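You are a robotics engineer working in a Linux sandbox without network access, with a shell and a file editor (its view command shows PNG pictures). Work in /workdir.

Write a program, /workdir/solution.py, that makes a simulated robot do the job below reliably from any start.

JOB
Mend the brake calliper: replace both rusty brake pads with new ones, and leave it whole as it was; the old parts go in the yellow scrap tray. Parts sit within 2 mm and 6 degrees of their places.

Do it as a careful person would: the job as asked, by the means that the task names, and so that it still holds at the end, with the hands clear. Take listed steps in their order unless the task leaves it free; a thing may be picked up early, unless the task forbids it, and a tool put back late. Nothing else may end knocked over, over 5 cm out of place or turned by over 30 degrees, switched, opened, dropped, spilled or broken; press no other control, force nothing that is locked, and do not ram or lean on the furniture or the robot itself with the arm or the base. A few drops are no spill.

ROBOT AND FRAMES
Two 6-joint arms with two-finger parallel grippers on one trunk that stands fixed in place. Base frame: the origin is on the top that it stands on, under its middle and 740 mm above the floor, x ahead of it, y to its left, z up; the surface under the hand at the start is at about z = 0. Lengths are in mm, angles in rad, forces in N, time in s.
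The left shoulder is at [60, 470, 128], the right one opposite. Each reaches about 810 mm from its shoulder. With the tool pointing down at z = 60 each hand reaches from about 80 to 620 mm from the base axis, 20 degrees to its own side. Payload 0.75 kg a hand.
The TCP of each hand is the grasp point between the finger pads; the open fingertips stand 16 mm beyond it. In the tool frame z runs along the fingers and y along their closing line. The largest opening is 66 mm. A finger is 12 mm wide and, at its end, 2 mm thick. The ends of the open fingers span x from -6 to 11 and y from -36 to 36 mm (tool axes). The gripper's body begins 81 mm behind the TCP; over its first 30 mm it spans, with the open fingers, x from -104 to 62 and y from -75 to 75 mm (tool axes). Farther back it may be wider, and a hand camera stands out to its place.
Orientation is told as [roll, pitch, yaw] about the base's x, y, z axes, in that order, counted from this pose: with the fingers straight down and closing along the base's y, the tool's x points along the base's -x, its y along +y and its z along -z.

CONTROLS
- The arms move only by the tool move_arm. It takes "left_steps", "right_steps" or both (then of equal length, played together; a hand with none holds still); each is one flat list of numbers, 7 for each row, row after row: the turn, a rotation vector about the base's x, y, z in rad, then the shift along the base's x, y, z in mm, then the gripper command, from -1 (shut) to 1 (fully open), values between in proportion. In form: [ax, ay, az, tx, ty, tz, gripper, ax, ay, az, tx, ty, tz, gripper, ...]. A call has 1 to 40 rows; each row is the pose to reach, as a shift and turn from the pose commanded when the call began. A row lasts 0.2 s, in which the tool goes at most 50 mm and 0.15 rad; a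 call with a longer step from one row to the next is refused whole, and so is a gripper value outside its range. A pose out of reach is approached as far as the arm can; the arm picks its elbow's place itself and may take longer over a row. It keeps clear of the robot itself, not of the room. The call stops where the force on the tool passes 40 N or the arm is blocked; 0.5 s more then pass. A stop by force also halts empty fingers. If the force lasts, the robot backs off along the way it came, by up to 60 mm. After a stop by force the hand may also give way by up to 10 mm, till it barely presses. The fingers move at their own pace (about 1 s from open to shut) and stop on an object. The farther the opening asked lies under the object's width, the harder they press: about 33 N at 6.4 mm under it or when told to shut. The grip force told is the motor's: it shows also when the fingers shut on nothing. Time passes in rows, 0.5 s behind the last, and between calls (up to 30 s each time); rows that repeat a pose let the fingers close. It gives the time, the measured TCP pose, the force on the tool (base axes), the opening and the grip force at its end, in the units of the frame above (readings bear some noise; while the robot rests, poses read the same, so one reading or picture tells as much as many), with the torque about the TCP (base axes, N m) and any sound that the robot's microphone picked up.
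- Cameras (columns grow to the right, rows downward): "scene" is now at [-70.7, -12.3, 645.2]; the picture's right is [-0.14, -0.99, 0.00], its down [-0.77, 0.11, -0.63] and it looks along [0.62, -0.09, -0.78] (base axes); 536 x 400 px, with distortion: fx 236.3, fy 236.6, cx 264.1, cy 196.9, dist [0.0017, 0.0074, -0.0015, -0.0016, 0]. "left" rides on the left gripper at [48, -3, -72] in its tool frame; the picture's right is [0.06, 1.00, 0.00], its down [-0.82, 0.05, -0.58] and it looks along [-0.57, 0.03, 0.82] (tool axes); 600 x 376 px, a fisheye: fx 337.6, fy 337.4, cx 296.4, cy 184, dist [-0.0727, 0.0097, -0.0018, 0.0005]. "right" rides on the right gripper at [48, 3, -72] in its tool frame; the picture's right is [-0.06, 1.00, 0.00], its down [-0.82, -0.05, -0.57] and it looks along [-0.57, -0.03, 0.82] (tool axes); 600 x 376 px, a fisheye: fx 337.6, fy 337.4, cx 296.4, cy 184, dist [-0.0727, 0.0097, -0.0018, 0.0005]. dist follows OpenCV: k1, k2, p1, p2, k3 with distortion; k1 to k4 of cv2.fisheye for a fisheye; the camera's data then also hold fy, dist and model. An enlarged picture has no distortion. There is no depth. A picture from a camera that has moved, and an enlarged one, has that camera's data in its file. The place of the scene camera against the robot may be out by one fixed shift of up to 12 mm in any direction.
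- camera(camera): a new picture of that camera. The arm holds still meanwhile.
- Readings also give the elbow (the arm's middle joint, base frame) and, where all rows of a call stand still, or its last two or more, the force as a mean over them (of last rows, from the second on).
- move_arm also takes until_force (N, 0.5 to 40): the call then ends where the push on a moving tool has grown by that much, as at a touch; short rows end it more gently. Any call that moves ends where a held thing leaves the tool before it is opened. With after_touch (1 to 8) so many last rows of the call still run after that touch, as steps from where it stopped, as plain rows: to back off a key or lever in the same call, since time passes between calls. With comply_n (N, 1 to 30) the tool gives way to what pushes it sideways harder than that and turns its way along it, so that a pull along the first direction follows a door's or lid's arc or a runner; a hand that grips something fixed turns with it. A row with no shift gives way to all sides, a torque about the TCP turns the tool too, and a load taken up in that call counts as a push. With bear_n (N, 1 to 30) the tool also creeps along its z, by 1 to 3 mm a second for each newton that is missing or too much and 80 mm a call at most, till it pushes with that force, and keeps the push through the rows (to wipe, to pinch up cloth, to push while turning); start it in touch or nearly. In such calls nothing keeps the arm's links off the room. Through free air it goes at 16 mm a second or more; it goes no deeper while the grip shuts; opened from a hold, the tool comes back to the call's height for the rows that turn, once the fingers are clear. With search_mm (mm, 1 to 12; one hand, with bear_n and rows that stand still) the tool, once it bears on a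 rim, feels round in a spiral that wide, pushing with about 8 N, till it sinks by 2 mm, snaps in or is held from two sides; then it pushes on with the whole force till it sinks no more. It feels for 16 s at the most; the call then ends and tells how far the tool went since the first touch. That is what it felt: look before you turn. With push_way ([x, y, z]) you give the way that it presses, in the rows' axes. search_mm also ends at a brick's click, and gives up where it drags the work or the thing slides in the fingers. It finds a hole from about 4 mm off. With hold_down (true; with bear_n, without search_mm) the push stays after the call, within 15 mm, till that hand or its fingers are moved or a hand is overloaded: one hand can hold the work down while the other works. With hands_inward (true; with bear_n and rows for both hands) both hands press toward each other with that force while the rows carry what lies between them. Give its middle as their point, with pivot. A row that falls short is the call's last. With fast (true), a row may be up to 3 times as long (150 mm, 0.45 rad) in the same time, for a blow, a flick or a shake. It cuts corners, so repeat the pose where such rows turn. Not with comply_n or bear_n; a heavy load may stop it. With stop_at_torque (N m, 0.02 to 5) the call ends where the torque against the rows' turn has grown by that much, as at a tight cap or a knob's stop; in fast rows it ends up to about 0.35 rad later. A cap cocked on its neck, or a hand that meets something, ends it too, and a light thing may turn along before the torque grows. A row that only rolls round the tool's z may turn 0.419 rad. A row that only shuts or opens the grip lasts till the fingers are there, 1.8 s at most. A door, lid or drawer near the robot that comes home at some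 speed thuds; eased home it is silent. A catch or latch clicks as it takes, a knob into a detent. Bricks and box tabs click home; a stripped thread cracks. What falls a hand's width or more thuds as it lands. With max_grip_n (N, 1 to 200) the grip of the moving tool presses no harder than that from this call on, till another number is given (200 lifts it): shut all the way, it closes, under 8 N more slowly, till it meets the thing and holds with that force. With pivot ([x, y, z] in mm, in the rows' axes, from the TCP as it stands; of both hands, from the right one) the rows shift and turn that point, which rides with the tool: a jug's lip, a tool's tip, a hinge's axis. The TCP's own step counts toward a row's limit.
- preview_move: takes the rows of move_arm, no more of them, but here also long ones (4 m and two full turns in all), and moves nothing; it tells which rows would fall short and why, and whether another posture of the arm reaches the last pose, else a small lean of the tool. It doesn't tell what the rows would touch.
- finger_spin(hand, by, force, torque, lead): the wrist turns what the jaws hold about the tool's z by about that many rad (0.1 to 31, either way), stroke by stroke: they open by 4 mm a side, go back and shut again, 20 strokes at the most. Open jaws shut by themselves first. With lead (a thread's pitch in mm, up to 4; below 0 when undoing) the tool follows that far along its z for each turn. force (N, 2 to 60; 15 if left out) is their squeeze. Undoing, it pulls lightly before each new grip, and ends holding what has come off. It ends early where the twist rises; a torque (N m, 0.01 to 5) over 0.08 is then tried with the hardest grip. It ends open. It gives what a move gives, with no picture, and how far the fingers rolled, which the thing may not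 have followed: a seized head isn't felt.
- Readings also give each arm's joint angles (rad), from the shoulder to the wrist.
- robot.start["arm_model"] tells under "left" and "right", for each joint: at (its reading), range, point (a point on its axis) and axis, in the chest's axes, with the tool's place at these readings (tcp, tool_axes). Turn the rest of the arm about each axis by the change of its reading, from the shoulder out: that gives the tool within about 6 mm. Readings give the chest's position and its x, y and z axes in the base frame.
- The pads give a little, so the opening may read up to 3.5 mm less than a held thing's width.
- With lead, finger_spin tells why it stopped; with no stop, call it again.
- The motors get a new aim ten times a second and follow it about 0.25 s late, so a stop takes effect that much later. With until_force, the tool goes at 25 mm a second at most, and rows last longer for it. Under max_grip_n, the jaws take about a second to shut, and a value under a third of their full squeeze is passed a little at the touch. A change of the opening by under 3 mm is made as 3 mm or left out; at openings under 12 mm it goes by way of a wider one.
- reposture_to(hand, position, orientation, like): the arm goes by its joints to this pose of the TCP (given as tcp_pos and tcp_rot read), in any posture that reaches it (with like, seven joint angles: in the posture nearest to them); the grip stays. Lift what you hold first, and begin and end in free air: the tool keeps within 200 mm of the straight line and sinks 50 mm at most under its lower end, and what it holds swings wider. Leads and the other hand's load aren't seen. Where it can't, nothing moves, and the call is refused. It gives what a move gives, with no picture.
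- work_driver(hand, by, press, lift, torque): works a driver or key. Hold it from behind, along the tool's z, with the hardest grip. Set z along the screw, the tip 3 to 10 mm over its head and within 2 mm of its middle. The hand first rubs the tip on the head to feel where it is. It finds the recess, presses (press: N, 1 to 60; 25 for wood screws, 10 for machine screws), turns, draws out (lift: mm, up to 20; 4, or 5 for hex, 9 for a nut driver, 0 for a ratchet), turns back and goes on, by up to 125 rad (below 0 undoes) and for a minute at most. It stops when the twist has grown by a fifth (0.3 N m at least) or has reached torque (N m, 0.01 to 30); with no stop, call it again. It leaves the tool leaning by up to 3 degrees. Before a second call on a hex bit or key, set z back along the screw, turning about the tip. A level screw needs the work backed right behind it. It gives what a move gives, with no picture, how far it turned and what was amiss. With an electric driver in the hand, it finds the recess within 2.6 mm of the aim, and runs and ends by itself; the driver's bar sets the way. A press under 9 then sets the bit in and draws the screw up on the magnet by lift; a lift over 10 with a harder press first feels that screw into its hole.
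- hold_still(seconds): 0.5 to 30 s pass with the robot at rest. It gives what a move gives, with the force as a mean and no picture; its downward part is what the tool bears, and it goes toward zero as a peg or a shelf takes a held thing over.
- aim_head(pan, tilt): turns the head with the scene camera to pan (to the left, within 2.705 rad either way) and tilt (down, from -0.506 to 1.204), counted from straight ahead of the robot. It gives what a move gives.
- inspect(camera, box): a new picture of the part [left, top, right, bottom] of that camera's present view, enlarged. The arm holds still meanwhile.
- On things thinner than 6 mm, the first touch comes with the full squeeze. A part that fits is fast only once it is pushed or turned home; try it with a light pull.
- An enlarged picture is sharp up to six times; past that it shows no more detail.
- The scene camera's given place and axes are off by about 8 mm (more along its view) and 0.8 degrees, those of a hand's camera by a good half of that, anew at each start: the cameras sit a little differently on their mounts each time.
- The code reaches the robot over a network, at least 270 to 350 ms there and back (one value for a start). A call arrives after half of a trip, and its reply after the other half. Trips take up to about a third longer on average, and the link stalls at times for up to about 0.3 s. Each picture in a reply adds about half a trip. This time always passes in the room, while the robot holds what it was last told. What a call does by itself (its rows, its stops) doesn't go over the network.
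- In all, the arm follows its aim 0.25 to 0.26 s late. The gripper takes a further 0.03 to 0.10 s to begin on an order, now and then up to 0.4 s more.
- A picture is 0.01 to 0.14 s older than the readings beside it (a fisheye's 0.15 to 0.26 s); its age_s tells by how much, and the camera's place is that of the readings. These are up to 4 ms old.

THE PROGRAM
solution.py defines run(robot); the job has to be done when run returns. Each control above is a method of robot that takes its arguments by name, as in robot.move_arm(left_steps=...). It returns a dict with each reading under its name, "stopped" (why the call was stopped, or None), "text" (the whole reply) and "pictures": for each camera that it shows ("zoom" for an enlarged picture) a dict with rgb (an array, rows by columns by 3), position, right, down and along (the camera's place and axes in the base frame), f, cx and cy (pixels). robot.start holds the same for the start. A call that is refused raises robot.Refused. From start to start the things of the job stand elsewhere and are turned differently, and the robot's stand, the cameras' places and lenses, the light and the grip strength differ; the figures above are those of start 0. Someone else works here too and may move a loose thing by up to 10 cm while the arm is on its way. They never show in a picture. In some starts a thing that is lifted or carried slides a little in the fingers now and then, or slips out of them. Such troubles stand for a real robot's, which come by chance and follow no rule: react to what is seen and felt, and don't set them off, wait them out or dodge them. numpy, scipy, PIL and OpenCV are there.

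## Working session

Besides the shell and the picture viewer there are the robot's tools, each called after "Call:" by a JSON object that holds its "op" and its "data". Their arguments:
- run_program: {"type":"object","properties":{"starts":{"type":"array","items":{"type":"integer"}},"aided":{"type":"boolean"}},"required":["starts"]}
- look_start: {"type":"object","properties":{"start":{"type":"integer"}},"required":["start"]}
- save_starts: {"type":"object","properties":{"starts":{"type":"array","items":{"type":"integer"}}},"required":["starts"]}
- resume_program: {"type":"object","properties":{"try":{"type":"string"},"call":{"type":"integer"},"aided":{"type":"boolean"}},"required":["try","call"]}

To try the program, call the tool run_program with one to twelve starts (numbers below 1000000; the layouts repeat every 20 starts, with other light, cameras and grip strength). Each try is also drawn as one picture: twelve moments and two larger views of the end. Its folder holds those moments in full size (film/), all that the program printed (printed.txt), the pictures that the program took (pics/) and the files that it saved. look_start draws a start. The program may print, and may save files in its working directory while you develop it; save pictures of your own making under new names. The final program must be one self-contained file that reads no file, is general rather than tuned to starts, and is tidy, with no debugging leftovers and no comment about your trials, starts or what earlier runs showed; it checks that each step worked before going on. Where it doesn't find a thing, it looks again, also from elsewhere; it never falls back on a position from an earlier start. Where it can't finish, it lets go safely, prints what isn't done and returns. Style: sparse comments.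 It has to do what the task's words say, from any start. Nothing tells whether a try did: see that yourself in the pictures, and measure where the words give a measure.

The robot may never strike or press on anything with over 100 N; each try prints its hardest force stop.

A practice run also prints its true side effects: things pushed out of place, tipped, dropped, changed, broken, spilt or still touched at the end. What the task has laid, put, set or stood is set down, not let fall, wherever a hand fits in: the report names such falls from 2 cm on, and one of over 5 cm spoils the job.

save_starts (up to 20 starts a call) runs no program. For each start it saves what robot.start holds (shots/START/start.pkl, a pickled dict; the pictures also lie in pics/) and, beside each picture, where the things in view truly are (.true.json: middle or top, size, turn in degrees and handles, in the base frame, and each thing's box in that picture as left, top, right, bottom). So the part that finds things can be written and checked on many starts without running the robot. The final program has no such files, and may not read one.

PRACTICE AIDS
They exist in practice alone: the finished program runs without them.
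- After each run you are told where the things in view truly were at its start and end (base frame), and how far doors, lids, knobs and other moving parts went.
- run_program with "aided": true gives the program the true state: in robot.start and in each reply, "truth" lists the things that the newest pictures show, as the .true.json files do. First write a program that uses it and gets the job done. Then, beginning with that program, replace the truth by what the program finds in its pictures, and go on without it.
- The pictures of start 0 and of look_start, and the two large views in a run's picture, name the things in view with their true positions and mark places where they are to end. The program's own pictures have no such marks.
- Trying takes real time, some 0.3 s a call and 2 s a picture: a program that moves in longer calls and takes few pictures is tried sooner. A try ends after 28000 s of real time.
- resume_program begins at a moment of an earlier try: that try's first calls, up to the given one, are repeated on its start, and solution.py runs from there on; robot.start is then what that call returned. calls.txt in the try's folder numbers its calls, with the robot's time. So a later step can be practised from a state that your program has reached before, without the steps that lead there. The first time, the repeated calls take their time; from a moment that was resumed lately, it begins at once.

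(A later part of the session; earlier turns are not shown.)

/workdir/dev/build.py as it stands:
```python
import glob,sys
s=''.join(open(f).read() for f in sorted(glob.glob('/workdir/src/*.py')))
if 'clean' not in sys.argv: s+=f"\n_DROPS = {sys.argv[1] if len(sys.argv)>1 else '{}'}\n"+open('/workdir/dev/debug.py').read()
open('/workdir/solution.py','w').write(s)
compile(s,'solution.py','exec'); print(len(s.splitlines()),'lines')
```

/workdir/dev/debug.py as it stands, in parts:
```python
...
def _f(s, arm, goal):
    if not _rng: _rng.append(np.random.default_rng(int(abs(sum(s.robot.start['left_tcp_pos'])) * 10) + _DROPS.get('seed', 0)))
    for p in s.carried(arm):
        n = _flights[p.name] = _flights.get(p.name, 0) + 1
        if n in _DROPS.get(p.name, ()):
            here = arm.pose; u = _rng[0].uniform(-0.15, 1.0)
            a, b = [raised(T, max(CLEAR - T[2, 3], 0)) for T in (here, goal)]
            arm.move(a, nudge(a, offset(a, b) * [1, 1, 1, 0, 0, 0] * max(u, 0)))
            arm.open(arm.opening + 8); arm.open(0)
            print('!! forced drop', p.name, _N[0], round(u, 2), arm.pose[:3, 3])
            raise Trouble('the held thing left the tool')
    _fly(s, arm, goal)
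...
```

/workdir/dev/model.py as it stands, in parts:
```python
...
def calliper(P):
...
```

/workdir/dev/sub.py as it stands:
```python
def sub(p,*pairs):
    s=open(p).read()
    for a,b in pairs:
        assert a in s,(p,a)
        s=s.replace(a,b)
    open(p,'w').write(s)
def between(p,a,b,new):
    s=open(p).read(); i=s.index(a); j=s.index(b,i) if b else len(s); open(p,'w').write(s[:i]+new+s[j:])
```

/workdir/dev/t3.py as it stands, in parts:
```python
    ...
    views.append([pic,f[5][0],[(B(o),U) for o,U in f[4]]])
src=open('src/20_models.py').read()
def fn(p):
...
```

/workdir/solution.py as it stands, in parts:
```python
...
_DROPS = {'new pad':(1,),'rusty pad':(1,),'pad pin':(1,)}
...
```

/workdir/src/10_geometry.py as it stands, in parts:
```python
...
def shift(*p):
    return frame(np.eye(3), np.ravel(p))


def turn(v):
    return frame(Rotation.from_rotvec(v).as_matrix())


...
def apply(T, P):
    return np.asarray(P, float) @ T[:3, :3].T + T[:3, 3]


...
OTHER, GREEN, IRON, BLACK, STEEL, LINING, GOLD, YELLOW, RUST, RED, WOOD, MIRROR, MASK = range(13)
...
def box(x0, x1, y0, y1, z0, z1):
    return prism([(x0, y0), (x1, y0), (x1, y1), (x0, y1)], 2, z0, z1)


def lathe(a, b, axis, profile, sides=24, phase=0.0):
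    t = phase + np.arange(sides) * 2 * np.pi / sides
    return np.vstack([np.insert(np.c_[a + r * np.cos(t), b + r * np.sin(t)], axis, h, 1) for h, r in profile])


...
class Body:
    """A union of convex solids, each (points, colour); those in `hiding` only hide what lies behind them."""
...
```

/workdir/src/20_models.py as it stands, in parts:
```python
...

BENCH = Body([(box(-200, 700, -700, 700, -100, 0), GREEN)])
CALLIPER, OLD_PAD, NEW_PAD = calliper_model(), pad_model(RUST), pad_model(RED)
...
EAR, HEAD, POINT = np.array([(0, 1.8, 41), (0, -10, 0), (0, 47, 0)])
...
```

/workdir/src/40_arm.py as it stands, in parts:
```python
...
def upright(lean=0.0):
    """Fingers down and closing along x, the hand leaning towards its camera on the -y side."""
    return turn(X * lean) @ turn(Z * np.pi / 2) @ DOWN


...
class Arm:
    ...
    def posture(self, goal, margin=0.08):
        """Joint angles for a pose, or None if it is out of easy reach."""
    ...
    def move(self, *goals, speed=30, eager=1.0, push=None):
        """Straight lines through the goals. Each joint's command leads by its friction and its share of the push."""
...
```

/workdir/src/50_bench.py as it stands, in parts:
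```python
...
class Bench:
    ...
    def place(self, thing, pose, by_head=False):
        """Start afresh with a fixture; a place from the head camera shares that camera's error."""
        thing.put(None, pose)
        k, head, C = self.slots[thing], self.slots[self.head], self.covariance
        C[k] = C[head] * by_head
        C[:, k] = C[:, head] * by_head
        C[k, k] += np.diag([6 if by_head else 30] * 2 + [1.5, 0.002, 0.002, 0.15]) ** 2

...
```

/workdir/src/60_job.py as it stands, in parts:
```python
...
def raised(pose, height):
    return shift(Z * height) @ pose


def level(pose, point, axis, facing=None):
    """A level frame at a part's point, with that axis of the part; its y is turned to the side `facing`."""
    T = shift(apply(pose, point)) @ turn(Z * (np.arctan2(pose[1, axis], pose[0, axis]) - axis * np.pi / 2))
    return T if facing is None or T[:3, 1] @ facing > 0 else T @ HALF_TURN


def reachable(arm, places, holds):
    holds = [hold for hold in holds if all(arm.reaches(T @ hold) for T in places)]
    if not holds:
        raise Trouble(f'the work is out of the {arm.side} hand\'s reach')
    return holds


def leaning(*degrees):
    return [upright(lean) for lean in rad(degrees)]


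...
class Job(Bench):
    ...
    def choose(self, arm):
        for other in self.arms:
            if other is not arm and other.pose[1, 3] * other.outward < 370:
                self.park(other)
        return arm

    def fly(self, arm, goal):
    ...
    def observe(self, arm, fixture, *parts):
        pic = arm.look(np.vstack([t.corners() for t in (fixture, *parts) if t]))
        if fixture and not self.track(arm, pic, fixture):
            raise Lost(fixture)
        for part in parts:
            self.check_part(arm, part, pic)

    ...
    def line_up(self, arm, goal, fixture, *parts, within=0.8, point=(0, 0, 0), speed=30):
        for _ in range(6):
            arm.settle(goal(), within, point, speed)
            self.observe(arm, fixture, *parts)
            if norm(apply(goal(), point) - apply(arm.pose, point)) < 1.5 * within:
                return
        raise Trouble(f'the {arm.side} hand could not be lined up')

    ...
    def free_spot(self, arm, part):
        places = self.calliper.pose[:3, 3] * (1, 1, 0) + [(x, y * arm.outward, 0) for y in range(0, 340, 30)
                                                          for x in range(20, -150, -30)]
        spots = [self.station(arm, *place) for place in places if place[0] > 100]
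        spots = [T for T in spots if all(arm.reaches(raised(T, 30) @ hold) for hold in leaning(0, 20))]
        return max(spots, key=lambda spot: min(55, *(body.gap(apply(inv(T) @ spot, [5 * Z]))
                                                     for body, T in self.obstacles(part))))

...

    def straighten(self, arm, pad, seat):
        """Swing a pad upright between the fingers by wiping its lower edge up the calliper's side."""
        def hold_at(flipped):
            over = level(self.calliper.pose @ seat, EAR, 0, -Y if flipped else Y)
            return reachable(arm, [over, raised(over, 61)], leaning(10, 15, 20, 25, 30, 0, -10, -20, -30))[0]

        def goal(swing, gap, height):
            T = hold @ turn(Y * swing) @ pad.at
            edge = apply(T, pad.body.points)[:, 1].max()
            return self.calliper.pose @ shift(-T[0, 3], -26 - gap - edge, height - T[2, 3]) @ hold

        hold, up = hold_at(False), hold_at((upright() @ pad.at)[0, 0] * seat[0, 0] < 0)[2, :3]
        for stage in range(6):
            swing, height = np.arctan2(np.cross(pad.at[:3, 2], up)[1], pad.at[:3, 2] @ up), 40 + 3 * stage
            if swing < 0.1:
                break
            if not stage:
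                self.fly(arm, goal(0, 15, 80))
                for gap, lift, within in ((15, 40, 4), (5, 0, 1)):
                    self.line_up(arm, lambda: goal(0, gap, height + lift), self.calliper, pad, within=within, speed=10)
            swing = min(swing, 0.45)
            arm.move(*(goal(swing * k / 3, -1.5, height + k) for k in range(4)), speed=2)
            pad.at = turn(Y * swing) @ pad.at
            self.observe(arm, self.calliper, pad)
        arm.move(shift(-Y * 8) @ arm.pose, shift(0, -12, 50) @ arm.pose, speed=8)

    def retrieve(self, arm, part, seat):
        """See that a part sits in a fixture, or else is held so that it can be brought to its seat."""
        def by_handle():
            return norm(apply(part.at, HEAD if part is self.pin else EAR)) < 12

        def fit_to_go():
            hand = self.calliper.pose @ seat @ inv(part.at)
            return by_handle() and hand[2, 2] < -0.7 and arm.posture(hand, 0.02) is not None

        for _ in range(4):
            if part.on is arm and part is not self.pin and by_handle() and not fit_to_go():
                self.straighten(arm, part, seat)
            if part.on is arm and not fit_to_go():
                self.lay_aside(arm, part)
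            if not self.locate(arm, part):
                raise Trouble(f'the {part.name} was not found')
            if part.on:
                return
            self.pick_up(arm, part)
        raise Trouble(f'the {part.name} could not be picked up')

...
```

```bash
cd /workdir && python3 - <<'E'
import sys; sys.path.insert(0,'dev')
from sub import *
sub('src/60_job.py',("            return by_handle() and hand[2, 2] < -0.7 and arm.posture(hand, 0.02) is not None\n",
"            reached = all(arm.posture(raised(hand, height), 0.02) is not None for height in (0, 60))\n            return by_handle() and hand[2, 2] < -0.77 and reached\n"))
sub('dev/debug.py',("        n = _flights[p.name] = _flights.get(p.name, 0) + 1\n        if n in _DROPS.get(p.name, ()):",
"        w = sys._getframe(1).f_code.co_name; w = 'scrap' if w == 'lay' and p in s.old else w\n        n = _flights[w] = _flights.get(w, 0) + 1\n        if n in _DROPS.get(w, ()):"))
E
cat > dev/brief.sh <<'E'
# brief.sh RUN [from-pattern]: steps and troubles
f=$(ls -d runs/$1*|head -1)/log.txt
awk -v p="${2:-.}" '$0~p{f=1} f' $f | grep -E "^==|make_out|TROUBLE|stray|STOPPED|forced${3:+|$3}" | sed -E 's/(new pad|pad pin|rusty pad) ([0-9.]+ )*([0-9.]+) at/\3/; s/ +/ /g' | cut -c1-150
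E
python3 dev/build.py "{'fit_pad':(1,3)}"
```

```text
1439 lines
```

Call:
{"op": "run_program", "data": {"starts": [44]}}

```text
start 44: the program ran to its end; ended at 924 s after 551 calls; force stops 0; side effects: none; picture: runs/019_start44/film.png
truly, at the start (base frame, mm): new brake pad middle [296.0, -165.0, 31.0], turned 53.0 degrees; new brake pad middle [268.0, -203.0, 31.0], turned -127.0 degrees; pad pin middle [245.0, 23.0, 81.0], turned -90.0 degrees; rusty brake pad middle [245.0, 36.0, 66.0], turned 90.0 degrees; rusty brake pad middle [245.0, 24.0, 66.0], turned -90.0 degrees; yellow scrap tray top [225.0, 250.0, 4.0], turned -90.0 degrees; leaflet middle [501.0, -139.0, 133.0], turned -82.0 degrees; pad stand middle [282.0, -184.0, 10.0], turned -127.0 degrees; scrap tray middle [225.0, 250.0, 14.0], turned -90.0 degrees; pin rest middle [175.0, -156.0, 7.0], turned -90.0 degrees; slide guide middle [323.0, -500.0, 9.0], turned 0.0 degrees
truly, at the end (base frame, mm): new brake pad middle [245.0, 36.0, 65.0], turned 90.0 degrees; new brake pad middle [246.0, 24.0, 66.0], turned -90.0 degrees; pad pin middle [245.0, 23.0, 81.0], turned -13.0 degrees; rusty brake pad middle [224.0, 266.0, 8.0], turned -90.0 degrees; rusty brake pad middle [225.0, 226.0, 9.0], turned -90.0 degrees; yellow scrap tray top [225.0, 250.0, 4.0], turned -90.0 degrees; roller weight middle [254.0, -516.0, 16.0], turned -180.0 degrees; roller weight middle [196.0, -516.0, 16.0], turned 0.0 degrees; slide guide middle [323.0, -500.0, 9.0], turned 0.0 degrees; roller weight middle [254.0, -560.0, 16.0], turned -180.0 degrees; roller weight middle [196.0, -560.0, 16.0], turned 0.0 degrees; roller board middle [225.0, -560.0, 4.0], turned -90.0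 degrees; slide guide middle [323.0, -550.0, 9.0], turned 0.0 degrees; scrap tray middle [225.0, 250.0, 14.0], turned -90.0 degrees; roller weight middle [254.0, -604.0, 16.0], turned -180.0 degrees; roller weight middle [196.0, -604.0, 16.0], turned 0.0 degrees
!! forced drop new pad 188 0.27 [ 282.  -104.5  138.9]
   TROUBLE 188 the held thing left the tool 
   TROUBLE 282 the new pad is not where it was 0.21 0.20 0.01 0.49 0.05 0.06 0.04 0.05 0.04 0.01 0.02 0.00
!! forced drop new pad 345 -0.13 [ 268.4 -204.4  139.7]
   TROUBLE 345 the held thing left the tool 
Done.
calls 551 pictures 158
```

```bash
cd /workdir && bash dev/brief.sh 019 "forced drop" "in hand" | sed -E 's/\[[^]]*\] \[[^]]*\] in hand/ih/' | head -64
```

```text
!! forced drop new pad 188 0.27 [ 282. -104.5 138.9]
 TROUBLE 188 the held thing left the tool 
== recover 188
== fit_pad 192
 194 make_out right new pad [ 279.9 -107. 0. ] True [ 270.2 -101.4 8.6] [ -9.9 -124.4 122.6] None [0.9, 0.9]
== pick_up 194
 stray grasp 28 [ 246.3 -113.1 2.3] [ 9.7 -9.6 -97.9] room 7.9
 212 0.99 ih [-13.9 21.8 1.8] [-77.3 63.3 -79.3]
== lay 219
 221 0.98 ih [-13.8 22.4 1. ] [-77.3 63.2 -79. ]
 225 1.00 ih [-14.1 22. 1.9] [-77.3 63.3 -79.1]
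 234 make_out right new pad [110. -58.5 0. ] True [ 89.8 -58.8 12. ] [-69.7 69.6 -70.7] None [0.87, 0.87]
== pick_up 234
 stray grasp 20 [130.7 -59.5 6.1] [ 8.7 10.1 88.5] room 11.8
 252 0.78 ih [ 0.3 40.4 -2.1] [ 0.4 112.3 -140.6]
== straighten 260
 264 0.92 ih [ 0.3 40. -2.3] [ -0.2 112. -140.8]
 266 0.93 ih [ 0.5 39.9 -2.2] [ 0.1 112. -140.7]
 270 0.01 ih [ 0.2 39.9 -2. ] [ 0.3 112.1 -140.8]
 272 0.01 ih [ 0.3 39.7 -2.1] [ 0.3 -111.7 141.1]
 274 0.91 ih [-0.2 40.4 -2.1] [ -0.6 112. -140.8]
 276 0.90 ih [-0.1 39.3 -2.5] [ -0.8 110.4 -142.1]
 278 0.06 ih [ 2. 38.3 -15.4] [ -4.2 -97. 151. ]
 280 0.70 ih [ 0.7 36.4 -8.2] [ -0.5 -98.8 150.4]
 TROUBLE 282 the new pad is not where it was 0.21 0.20 0.01 0.49 0.05 0.06 0.04 0.05 0.04 0.01 0.02 0.00
== recover 282
== fit_pad 285
== straighten 285
 288 0.15 ih [ 0.4 24.1 -27.6] [ 0.2 56.4 -170.9]
 290 0.19 ih [ 0.4 24.2 -27.7] [ 0.2 56.3 -170.9]
 295 0.72 ih [ 0.3 24.9 -27.1] [ 0.3 -57.7 169.7]
 297 0.06 ih [ 0.1 17.6 -31.5] [ 0.6 -43.8 174.4]
 299 0.90 ih [ -0. 1.1 -36.9] [ 0.5 -4.5 179.9]
 301 0.95 ih [ 0.3 -6.9 -36.9] [ 0.1 12.3 179.6]
 305 0.96 ih [ 0. -6.8 -36.9] [ 0.1 12.4 179.5]
 309 0.94 ih [ 0.1 -6.8 -36.9] [ 0.2 12.4 179.5]
 318 0.81 ih [ -0.2 -7. -36.9] [ 0.4 13.4 179.5]
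== fit_pad 321
 337 0.83 ih [ 0.2 -12. -35.2] [-14.4 0.1 0.3]
 342 0.89 ih [ 0.1 -11.6 -34.6] [-14.3 0.1 0.3]
!! forced drop new pad 345 -0.13 [ 268.4 -204.4 139.7]
 TROUBLE 345 the held thing left the tool 
== recover 345
== fit_pad 348
 350 make_out right new pad [ 268.9 -203.6 0. ] True [ 235.6 -234.2 -1.3] [ 91.2 -18.3 -20.5] None [0.49, 0.49]
== pick_up 350
 stray grasp 20 [ 218.6 -271.6 -5.2] [ 0.4 1.9 -24.5] room 1.3
 369 0.84 ih [ 0.4 41. 0.9] [88.7 0.3 0.1]
== straighten 376
 381 0.91 ih [-0.1 41.1 1.1] [89.3 0.6 -0.2]
 383 0.88 ih [ 0.2 41.1 1.8] [89.4 0.2 0.1]
 387 0.92 ih [ 0.1 41.1 1.2] [89.3 0.2 0.1]
 389 0.91 ih [ 0.1 41.1 1.1] [89.3 0.2 0.1]
 391 0.93 ih [ 0.2 40.9 0.9] [89. 0.1 0.1]
 393 0.93 ih [-0. 40.9 1.3] [89.3 0.2 0.2]
 395 0.87 ih [ 0.5 41.2 3.2] [91.7 0.1 0. ]
 397 0.76 ih [ 0.1 40.3 7.8] [97.3 0.8 -0.6]
 399 0.70 ih [ 0.3 40.4 9.5] [99.3 0.8 -0.9]
 401 0.74 ih [ 0.3 40.4 9.1] [99.4 1.4 -1.1]
== lay 402
 405 0.78 ih [ 0.2 40.4 8.5] [99. 0.7 -0.8]
 407 0.80 ih [ 0.1 40.4 8.5] [99.1 0.9 -0.8]
 415 make_out right new pad [112.5 -60.1 0. ] True [114.4 -34.8 0.4] [90.8 -0.4 -0.6] None [0.59, 0.71]
== pick_up 415
```

```bash
cd /workdir && grep -E "^ (26[4-9]|27[0-9]|28[0-2]|29[0-9]|30[01]|38[3-9]|39[0-9]) r calliper" runs/019_start44/log.txt | sed -E 's/r calliper True//; s/ +/ /g' ; python3 dev/show.py 019_start44 4 0.5 270,272,280,282,295,299,391,397
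```

```text
 264 0.68 tip [ -2.4 -82.2 69.7] F [-1. 0. -3.7] w 19.6
 266 0.63 tip [ 0.1 -79. 73.7] F [-0.5 0.3 -3.8] w 19.6
 270 0.69 tip [ 0.6 -70.6 35.4] F [ 0. -1.1 1.1] w 19.6
 272 0.62 tip [ -0. -66.1 48.1] F [ 0.5 -2.2 -6.4] w 19.6
 274 0.63 tip [ 0.5 -66.4 53.7] F [ 1.2 -3.6 -6.4] w 19.6
 276 0.65 tip [ -0.1 -65.6 58. ] F [ 0.2 -5.5 -7.4] w 19.6
 278 0.60 tip [ 1.9 -61.7 67. ] F [ 1. -4.5 -5.9] w 19.6
 280 0.58 0.58 tip [ 0.7 -60.6 81.3] F [ -4.6 -17.4 -3.9] w 19.8
 282 0.60 0.59 tip [ 1.8 -57.3 81.7] F [ -3.3 -14.5 -3.2] w 19.8
 290 0.69 tip [ -1.3 -72.3 99.6] F [-3.2 -7. -1.7] w 19.6
 295 0.61 tip [ 0.4 -60.2 63. ] F [-2.5 -5.3 -2.7] w 19.6
 297 0.55 0.54 tip [ 2.1 -44.5 71.9] F [ -3.4 -11.6 -2.1] w 19.8
 299 0.58 0.57 tip [ 0.5 -32.9 78.9] F [ -3.6 -11.3 -2.5] w 19.8
 301 0.58 0.58 tip [ 0.5 -25. 83. ] F [ -4.3 -10.8 -2.7] w 19.6
 383 0.70 tip [ -1.5 -81.2 70.6] F [-0.7 2.6 -3.8] w 19.6
 387 0.68 tip [ -0.2 -72.1 29.9] F [-3.4 -6.6 -1.1] w 19.6
 389 0.71 tip [ -0.4 -71.8 30.9] F [ 0.2 -2.2 -4.2] w 19.6
 391 0.72 tip [ 0.2 -67.5 48.6] F [ 0.6 -2.2 -5.1] w 19.6
 393 0.72 tip [ -0.4 -67.2 50.5] F [-0.3 -3. -5.6] w 19.6
 395 0.64 tip [ 1.1 -63.4 60.1] F [ 0.8 0.3 -5.4] w 19.6
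 397 0.67 tip [ -0.5 -64.8 61.9] F [-0.1 0.7 -4.6] w 19.6
 399 0.65 tip [ -0.7 -64.5 59.6] F [ 0.8 0.7 -6.4] w 19.6
```

View /tmp/m.png

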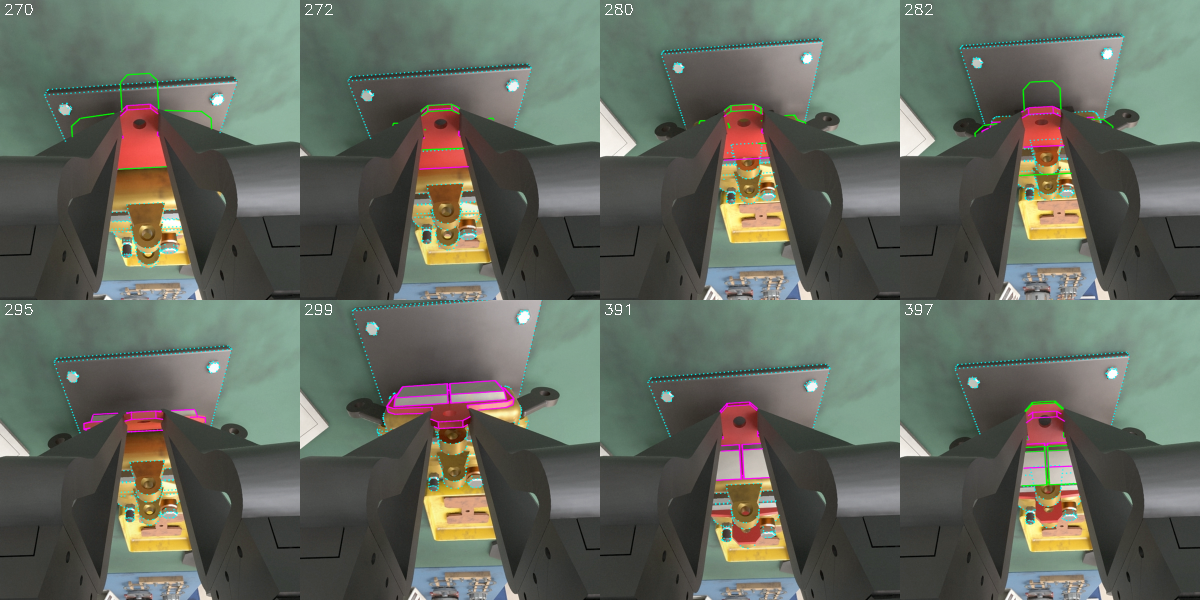

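```bash
cd /workdir && python3 - <<'E'
import sys; sys.path.insert(0,'dev')
from sub import *
p='src/60_job.py'
between(p,'    def straighten(','    def retrieve(','''    def straighten(self, arm, pad, seat):
        """Swing a pad upright between the fingers: hook its lower edge under the housing and wipe it up the side."""
        def hold_at(flipped):
            over = level(self.calliper.pose @ seat, EAR, 0, -Y if flipped else Y)
            return reachable(arm, [over, raised(over, 61)], leaning(10, 15, 20, 25, 30, 0, -10, -20, -30))[0]

        def goal(y, z, swing=0):
            T = hold @ turn(Y * swing) @ pad.at
            edge = apply(T, pad.body.points[pad.body.points[:, 2] < 3]).max(0)
            return self.calliper.pose @ shift(-T[0, 3], y - edge[1], z - edge[2]) @ hold

        hold, up = hold_at(False), hold_at((upright() @ pad.at)[0, 0] * seat[0, 0] < 0)[2, :3]
        swing = np.arctan2(np.cross(pad.at[:3, 2], up)[1], pad.at[:3, 2] @ up)
        if swing < 0:
            return
        self.fly(self.choose(arm), goal(-40, 80))
        self.line_up(arm, lambda: goal(-40, 80), self.calliper, pad, within=4)
        self.line_up(arm, lambda: goal(-32, 28), self.calliper, pad, within=1.2, speed=8)
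        hooked = goal(-21.5, 28)
        arm.move(hooked, raised(hooked, max(52 - hooked[2, 3], 0)), goal(-25, 50, swing), speed=2.5)
        pad.at = turn(Y * swing) @ pad.at
        arm.move(shift(-Y * 10) @ arm.pose, shift(0, -14, 50) @ arm.pose, speed=8)
        self.observe(arm, self.calliper, pad)

''')
sub(p,("if place[0] > 100]","if place[0] > 120]"))
sub('src/20_models.py',("BENCH = Body([(box(-200, 700, -700, 700, -100, 0), GREEN)])","BENCH = Body([(box(-200, 700, -700, 700, -100, 0), GREEN)], [(lathe(0, 0, 2, [(0, 30), (400, 30)], 8), MASK)])"))
E
python3 dev/build.py "{'fit_pad':(1,3)}"
```

```text
1437 lines
```

Call:
{"op": "run_program", "data": {"starts": [44,51]}}

```text
start 44: the program ran to its end; ended at 714 s after 445 calls; force stops 0; side effects: none; picture: runs/020_start44/film.png
truly, at the start (base frame, mm): new brake pad middle [296.0, -165.0, 31.0], turned 53.0 degrees; new brake pad middle [268.0, -203.0, 31.0], turned -127.0 degrees; pad pin middle [245.0, 23.0, 81.0], turned -90.0 degrees; rusty brake pad middle [245.0, 36.0, 66.0], turned 90.0 degrees; rusty brake pad middle [245.0, 24.0, 66.0], turned -90.0 degrees; yellow scrap tray top [225.0, 250.0, 4.0], turned -90.0 degrees; leaflet middle [501.0, -139.0, 133.0], turned -82.0 degrees; pad stand middle [282.0, -184.0, 10.0], turned -127.0 degrees; scrap tray middle [225.0, 250.0, 14.0], turned -90.0 degrees; pin rest middle [175.0, -156.0, 7.0], turned -90.0 degrees; slide guide middle [323.0, -500.0, 9.0], turned 0.0 degrees
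truly, at the end (base frame, mm): new brake pad middle [246.0, 36.0, 65.0], turned 90.0 degrees; new brake pad middle [232.0, -271.0, 4.0], turned -91.0 degrees; pad pin middle [179.0, -152.0, 16.0], turned 179.0 degrees; rusty brake pad middle [226.0, 271.0, 8.0], turned -92.0 degrees; rusty brake pad middle [225.0, 225.0, 10.0], turned -92.0 degrees; yellow scrap tray top [225.0, 250.0, 4.0], turned -90.0 degrees; roller weight middle [254.0, -516.0, 16.0], turned -180.0 degrees; roller weight middle [196.0, -516.0, 16.0], turned 0.0 degrees; slide guide middle [323.0, -500.0, 9.0], turned 0.0 degrees; roller weight middle [254.0, -560.0, 16.0], turned -180.0 degrees; roller weight middle [196.0, -560.0, 16.0], turned 0.0 degrees; roller board middle [225.0, -560.0, 4.0], turned -90.0 degrees; slide guide middle [323.0, -550.0, 9.0], turned 0.0 degrees; scrap tray middle [225.0, 250.0, 14.0], turned -90.0 degrees; roller weight middle [254.0, -604.0, 16.0], turned -180.0 degrees; roller weight middle [196.0, -604.0, 16.0], turned 0.0 degrees
!! forced drop new pad 193 0.27 [ 280.2 -106.7  136.9]
   TROUBLE 193 the held thing left the tool 
!! forced drop new pad 359 -0.13 [ 268.7 -201.2  141.3]
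   TROUBLE 359 the held thing left the tool 
   TROUBLE 399 the right hand met something 
   TROUBLE 407 the right hand met something 
   TROUBLE 414 the right hand met something 
   TROUBLE 423 the right hand met something 
   TROUBLE 432 the right hand met something 
   TROUBLE 432 the right hand met something 
Gave up: the right hand met something
Not done: new pads into the calliper, pin back home
calls 445 pictures 108

start 51: the program ran to its end; ended at 415 s after 247 calls; force stops 0; side effects: none; picture: runs/020_start51/film.png
truly, at the start (base frame, mm): new brake pad middle [368.0, -190.0, 31.0], turned 98.0 degrees; new brake pad middle [374.0, -237.0, 31.0], turned -82.0 degrees; pad pin middle [345.0, 23.0, 81.0], turned -90.0 degrees; rusty brake pad middle [345.0, 36.0, 66.0], turned 90.0 degrees; rusty brake pad middle [345.0, 24.0, 66.0], turned -90.0 degrees; yellow scrap tray top [325.0, 250.0, 4.0], turned -90.0 degrees; pin rest middle [275.0, -156.0, 7.0], turned -90.0 degrees; pad stand middle [371.0, -214.0, 10.0], turned -82.0 degrees; leaflet middle [568.0, -98.0, 133.0], turned -89.0 degrees; scrap tray middle [325.0, 250.0, 14.0], turned -90.0 degrees; roller weight middle [297.0, -516.0, 16.0], turned 0.0 degrees; roller weight middle [354.0, -516.0, 16.0], turned -180.0 degrees
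truly, at the end (base frame, mm): new brake pad middle [427.0, 63.0, 6.0], turned 0.0 degrees; new brake pad middle [374.0, -238.0, 31.0], turned -82.0 degrees; pad pin middle [279.0, -151.0, 16.0], turned 179.0 degrees; rusty brake pad middle [324.0, 273.0, 8.0], turned -90.0 degrees; rusty brake pad middle [326.0, 222.0, 8.0], turned 90.0 degrees; yellow scrap tray top [325.0, 250.0, 4.0], turned -90.0 degrees; roller weight middle [297.0, -516.0, 16.0], turned 0.0 degrees; roller weight middle [297.0, -560.0, 16.0], turned 0.0 degrees; roller weight middle [354.0, -516.0, 16.0], turned -180.0 degrees; roller board middle [325.0, -560.0, 4.0], turned -90.0 degrees; roller weight middle [354.0, -560.0, 16.0], turned -180.0 degrees; roller weight middle [297.0, -604.0, 16.0], turned 0.0 degrees; scrap tray middle [325.0, 250.0, 14.0], turned -90.0 degrees; slide guide middle [424.0, -500.0, 9.0], turned 0.0 degrees; roller weight middle [354.0, -604.0, 16.0], turned -180.0 degrees; slide guide middle [424.0, -550.0, 9.0], turned 0.0 degrees
!! forced drop new pad 173 0.7 [359.  -31.4 134.8]
   TROUBLE 173 the held thing left the tool 
   TROUBLE 226 the new pad is not where it was 0.37 0.37 0.07 0.37 0.04 0.15 0.04 0.16 0.03 0.12 0.04 0.05
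   TROUBLE 232 the new pad is not where it was 0.43 0.43 0.17 0.43 0.19 0.20 0.17 0.05 0.12 0.16 0.11 0.16
!! forced drop new pad 237 0.77 [353.6  35.7 138.4]
   TROUBLE 237 the held thing left the tool 
   TROUBLE 243 the right hand cannot reach [423.  52. 140.] 0.00 0.06 0.03 0.03 0.00 0.01 0.00 0.06 0.00 0.07 0.01 0.02
   TROUBLE 245 the right hand cannot reach [423.  52. 140.] 
   TROUBLE 245 the right hand cannot reach [423.  52. 140.] 
Gave up: the right hand cannot reach [423.  52. 140.]
Not done: new pads into the calliper, pin back home
calls 247 pictures 72
```

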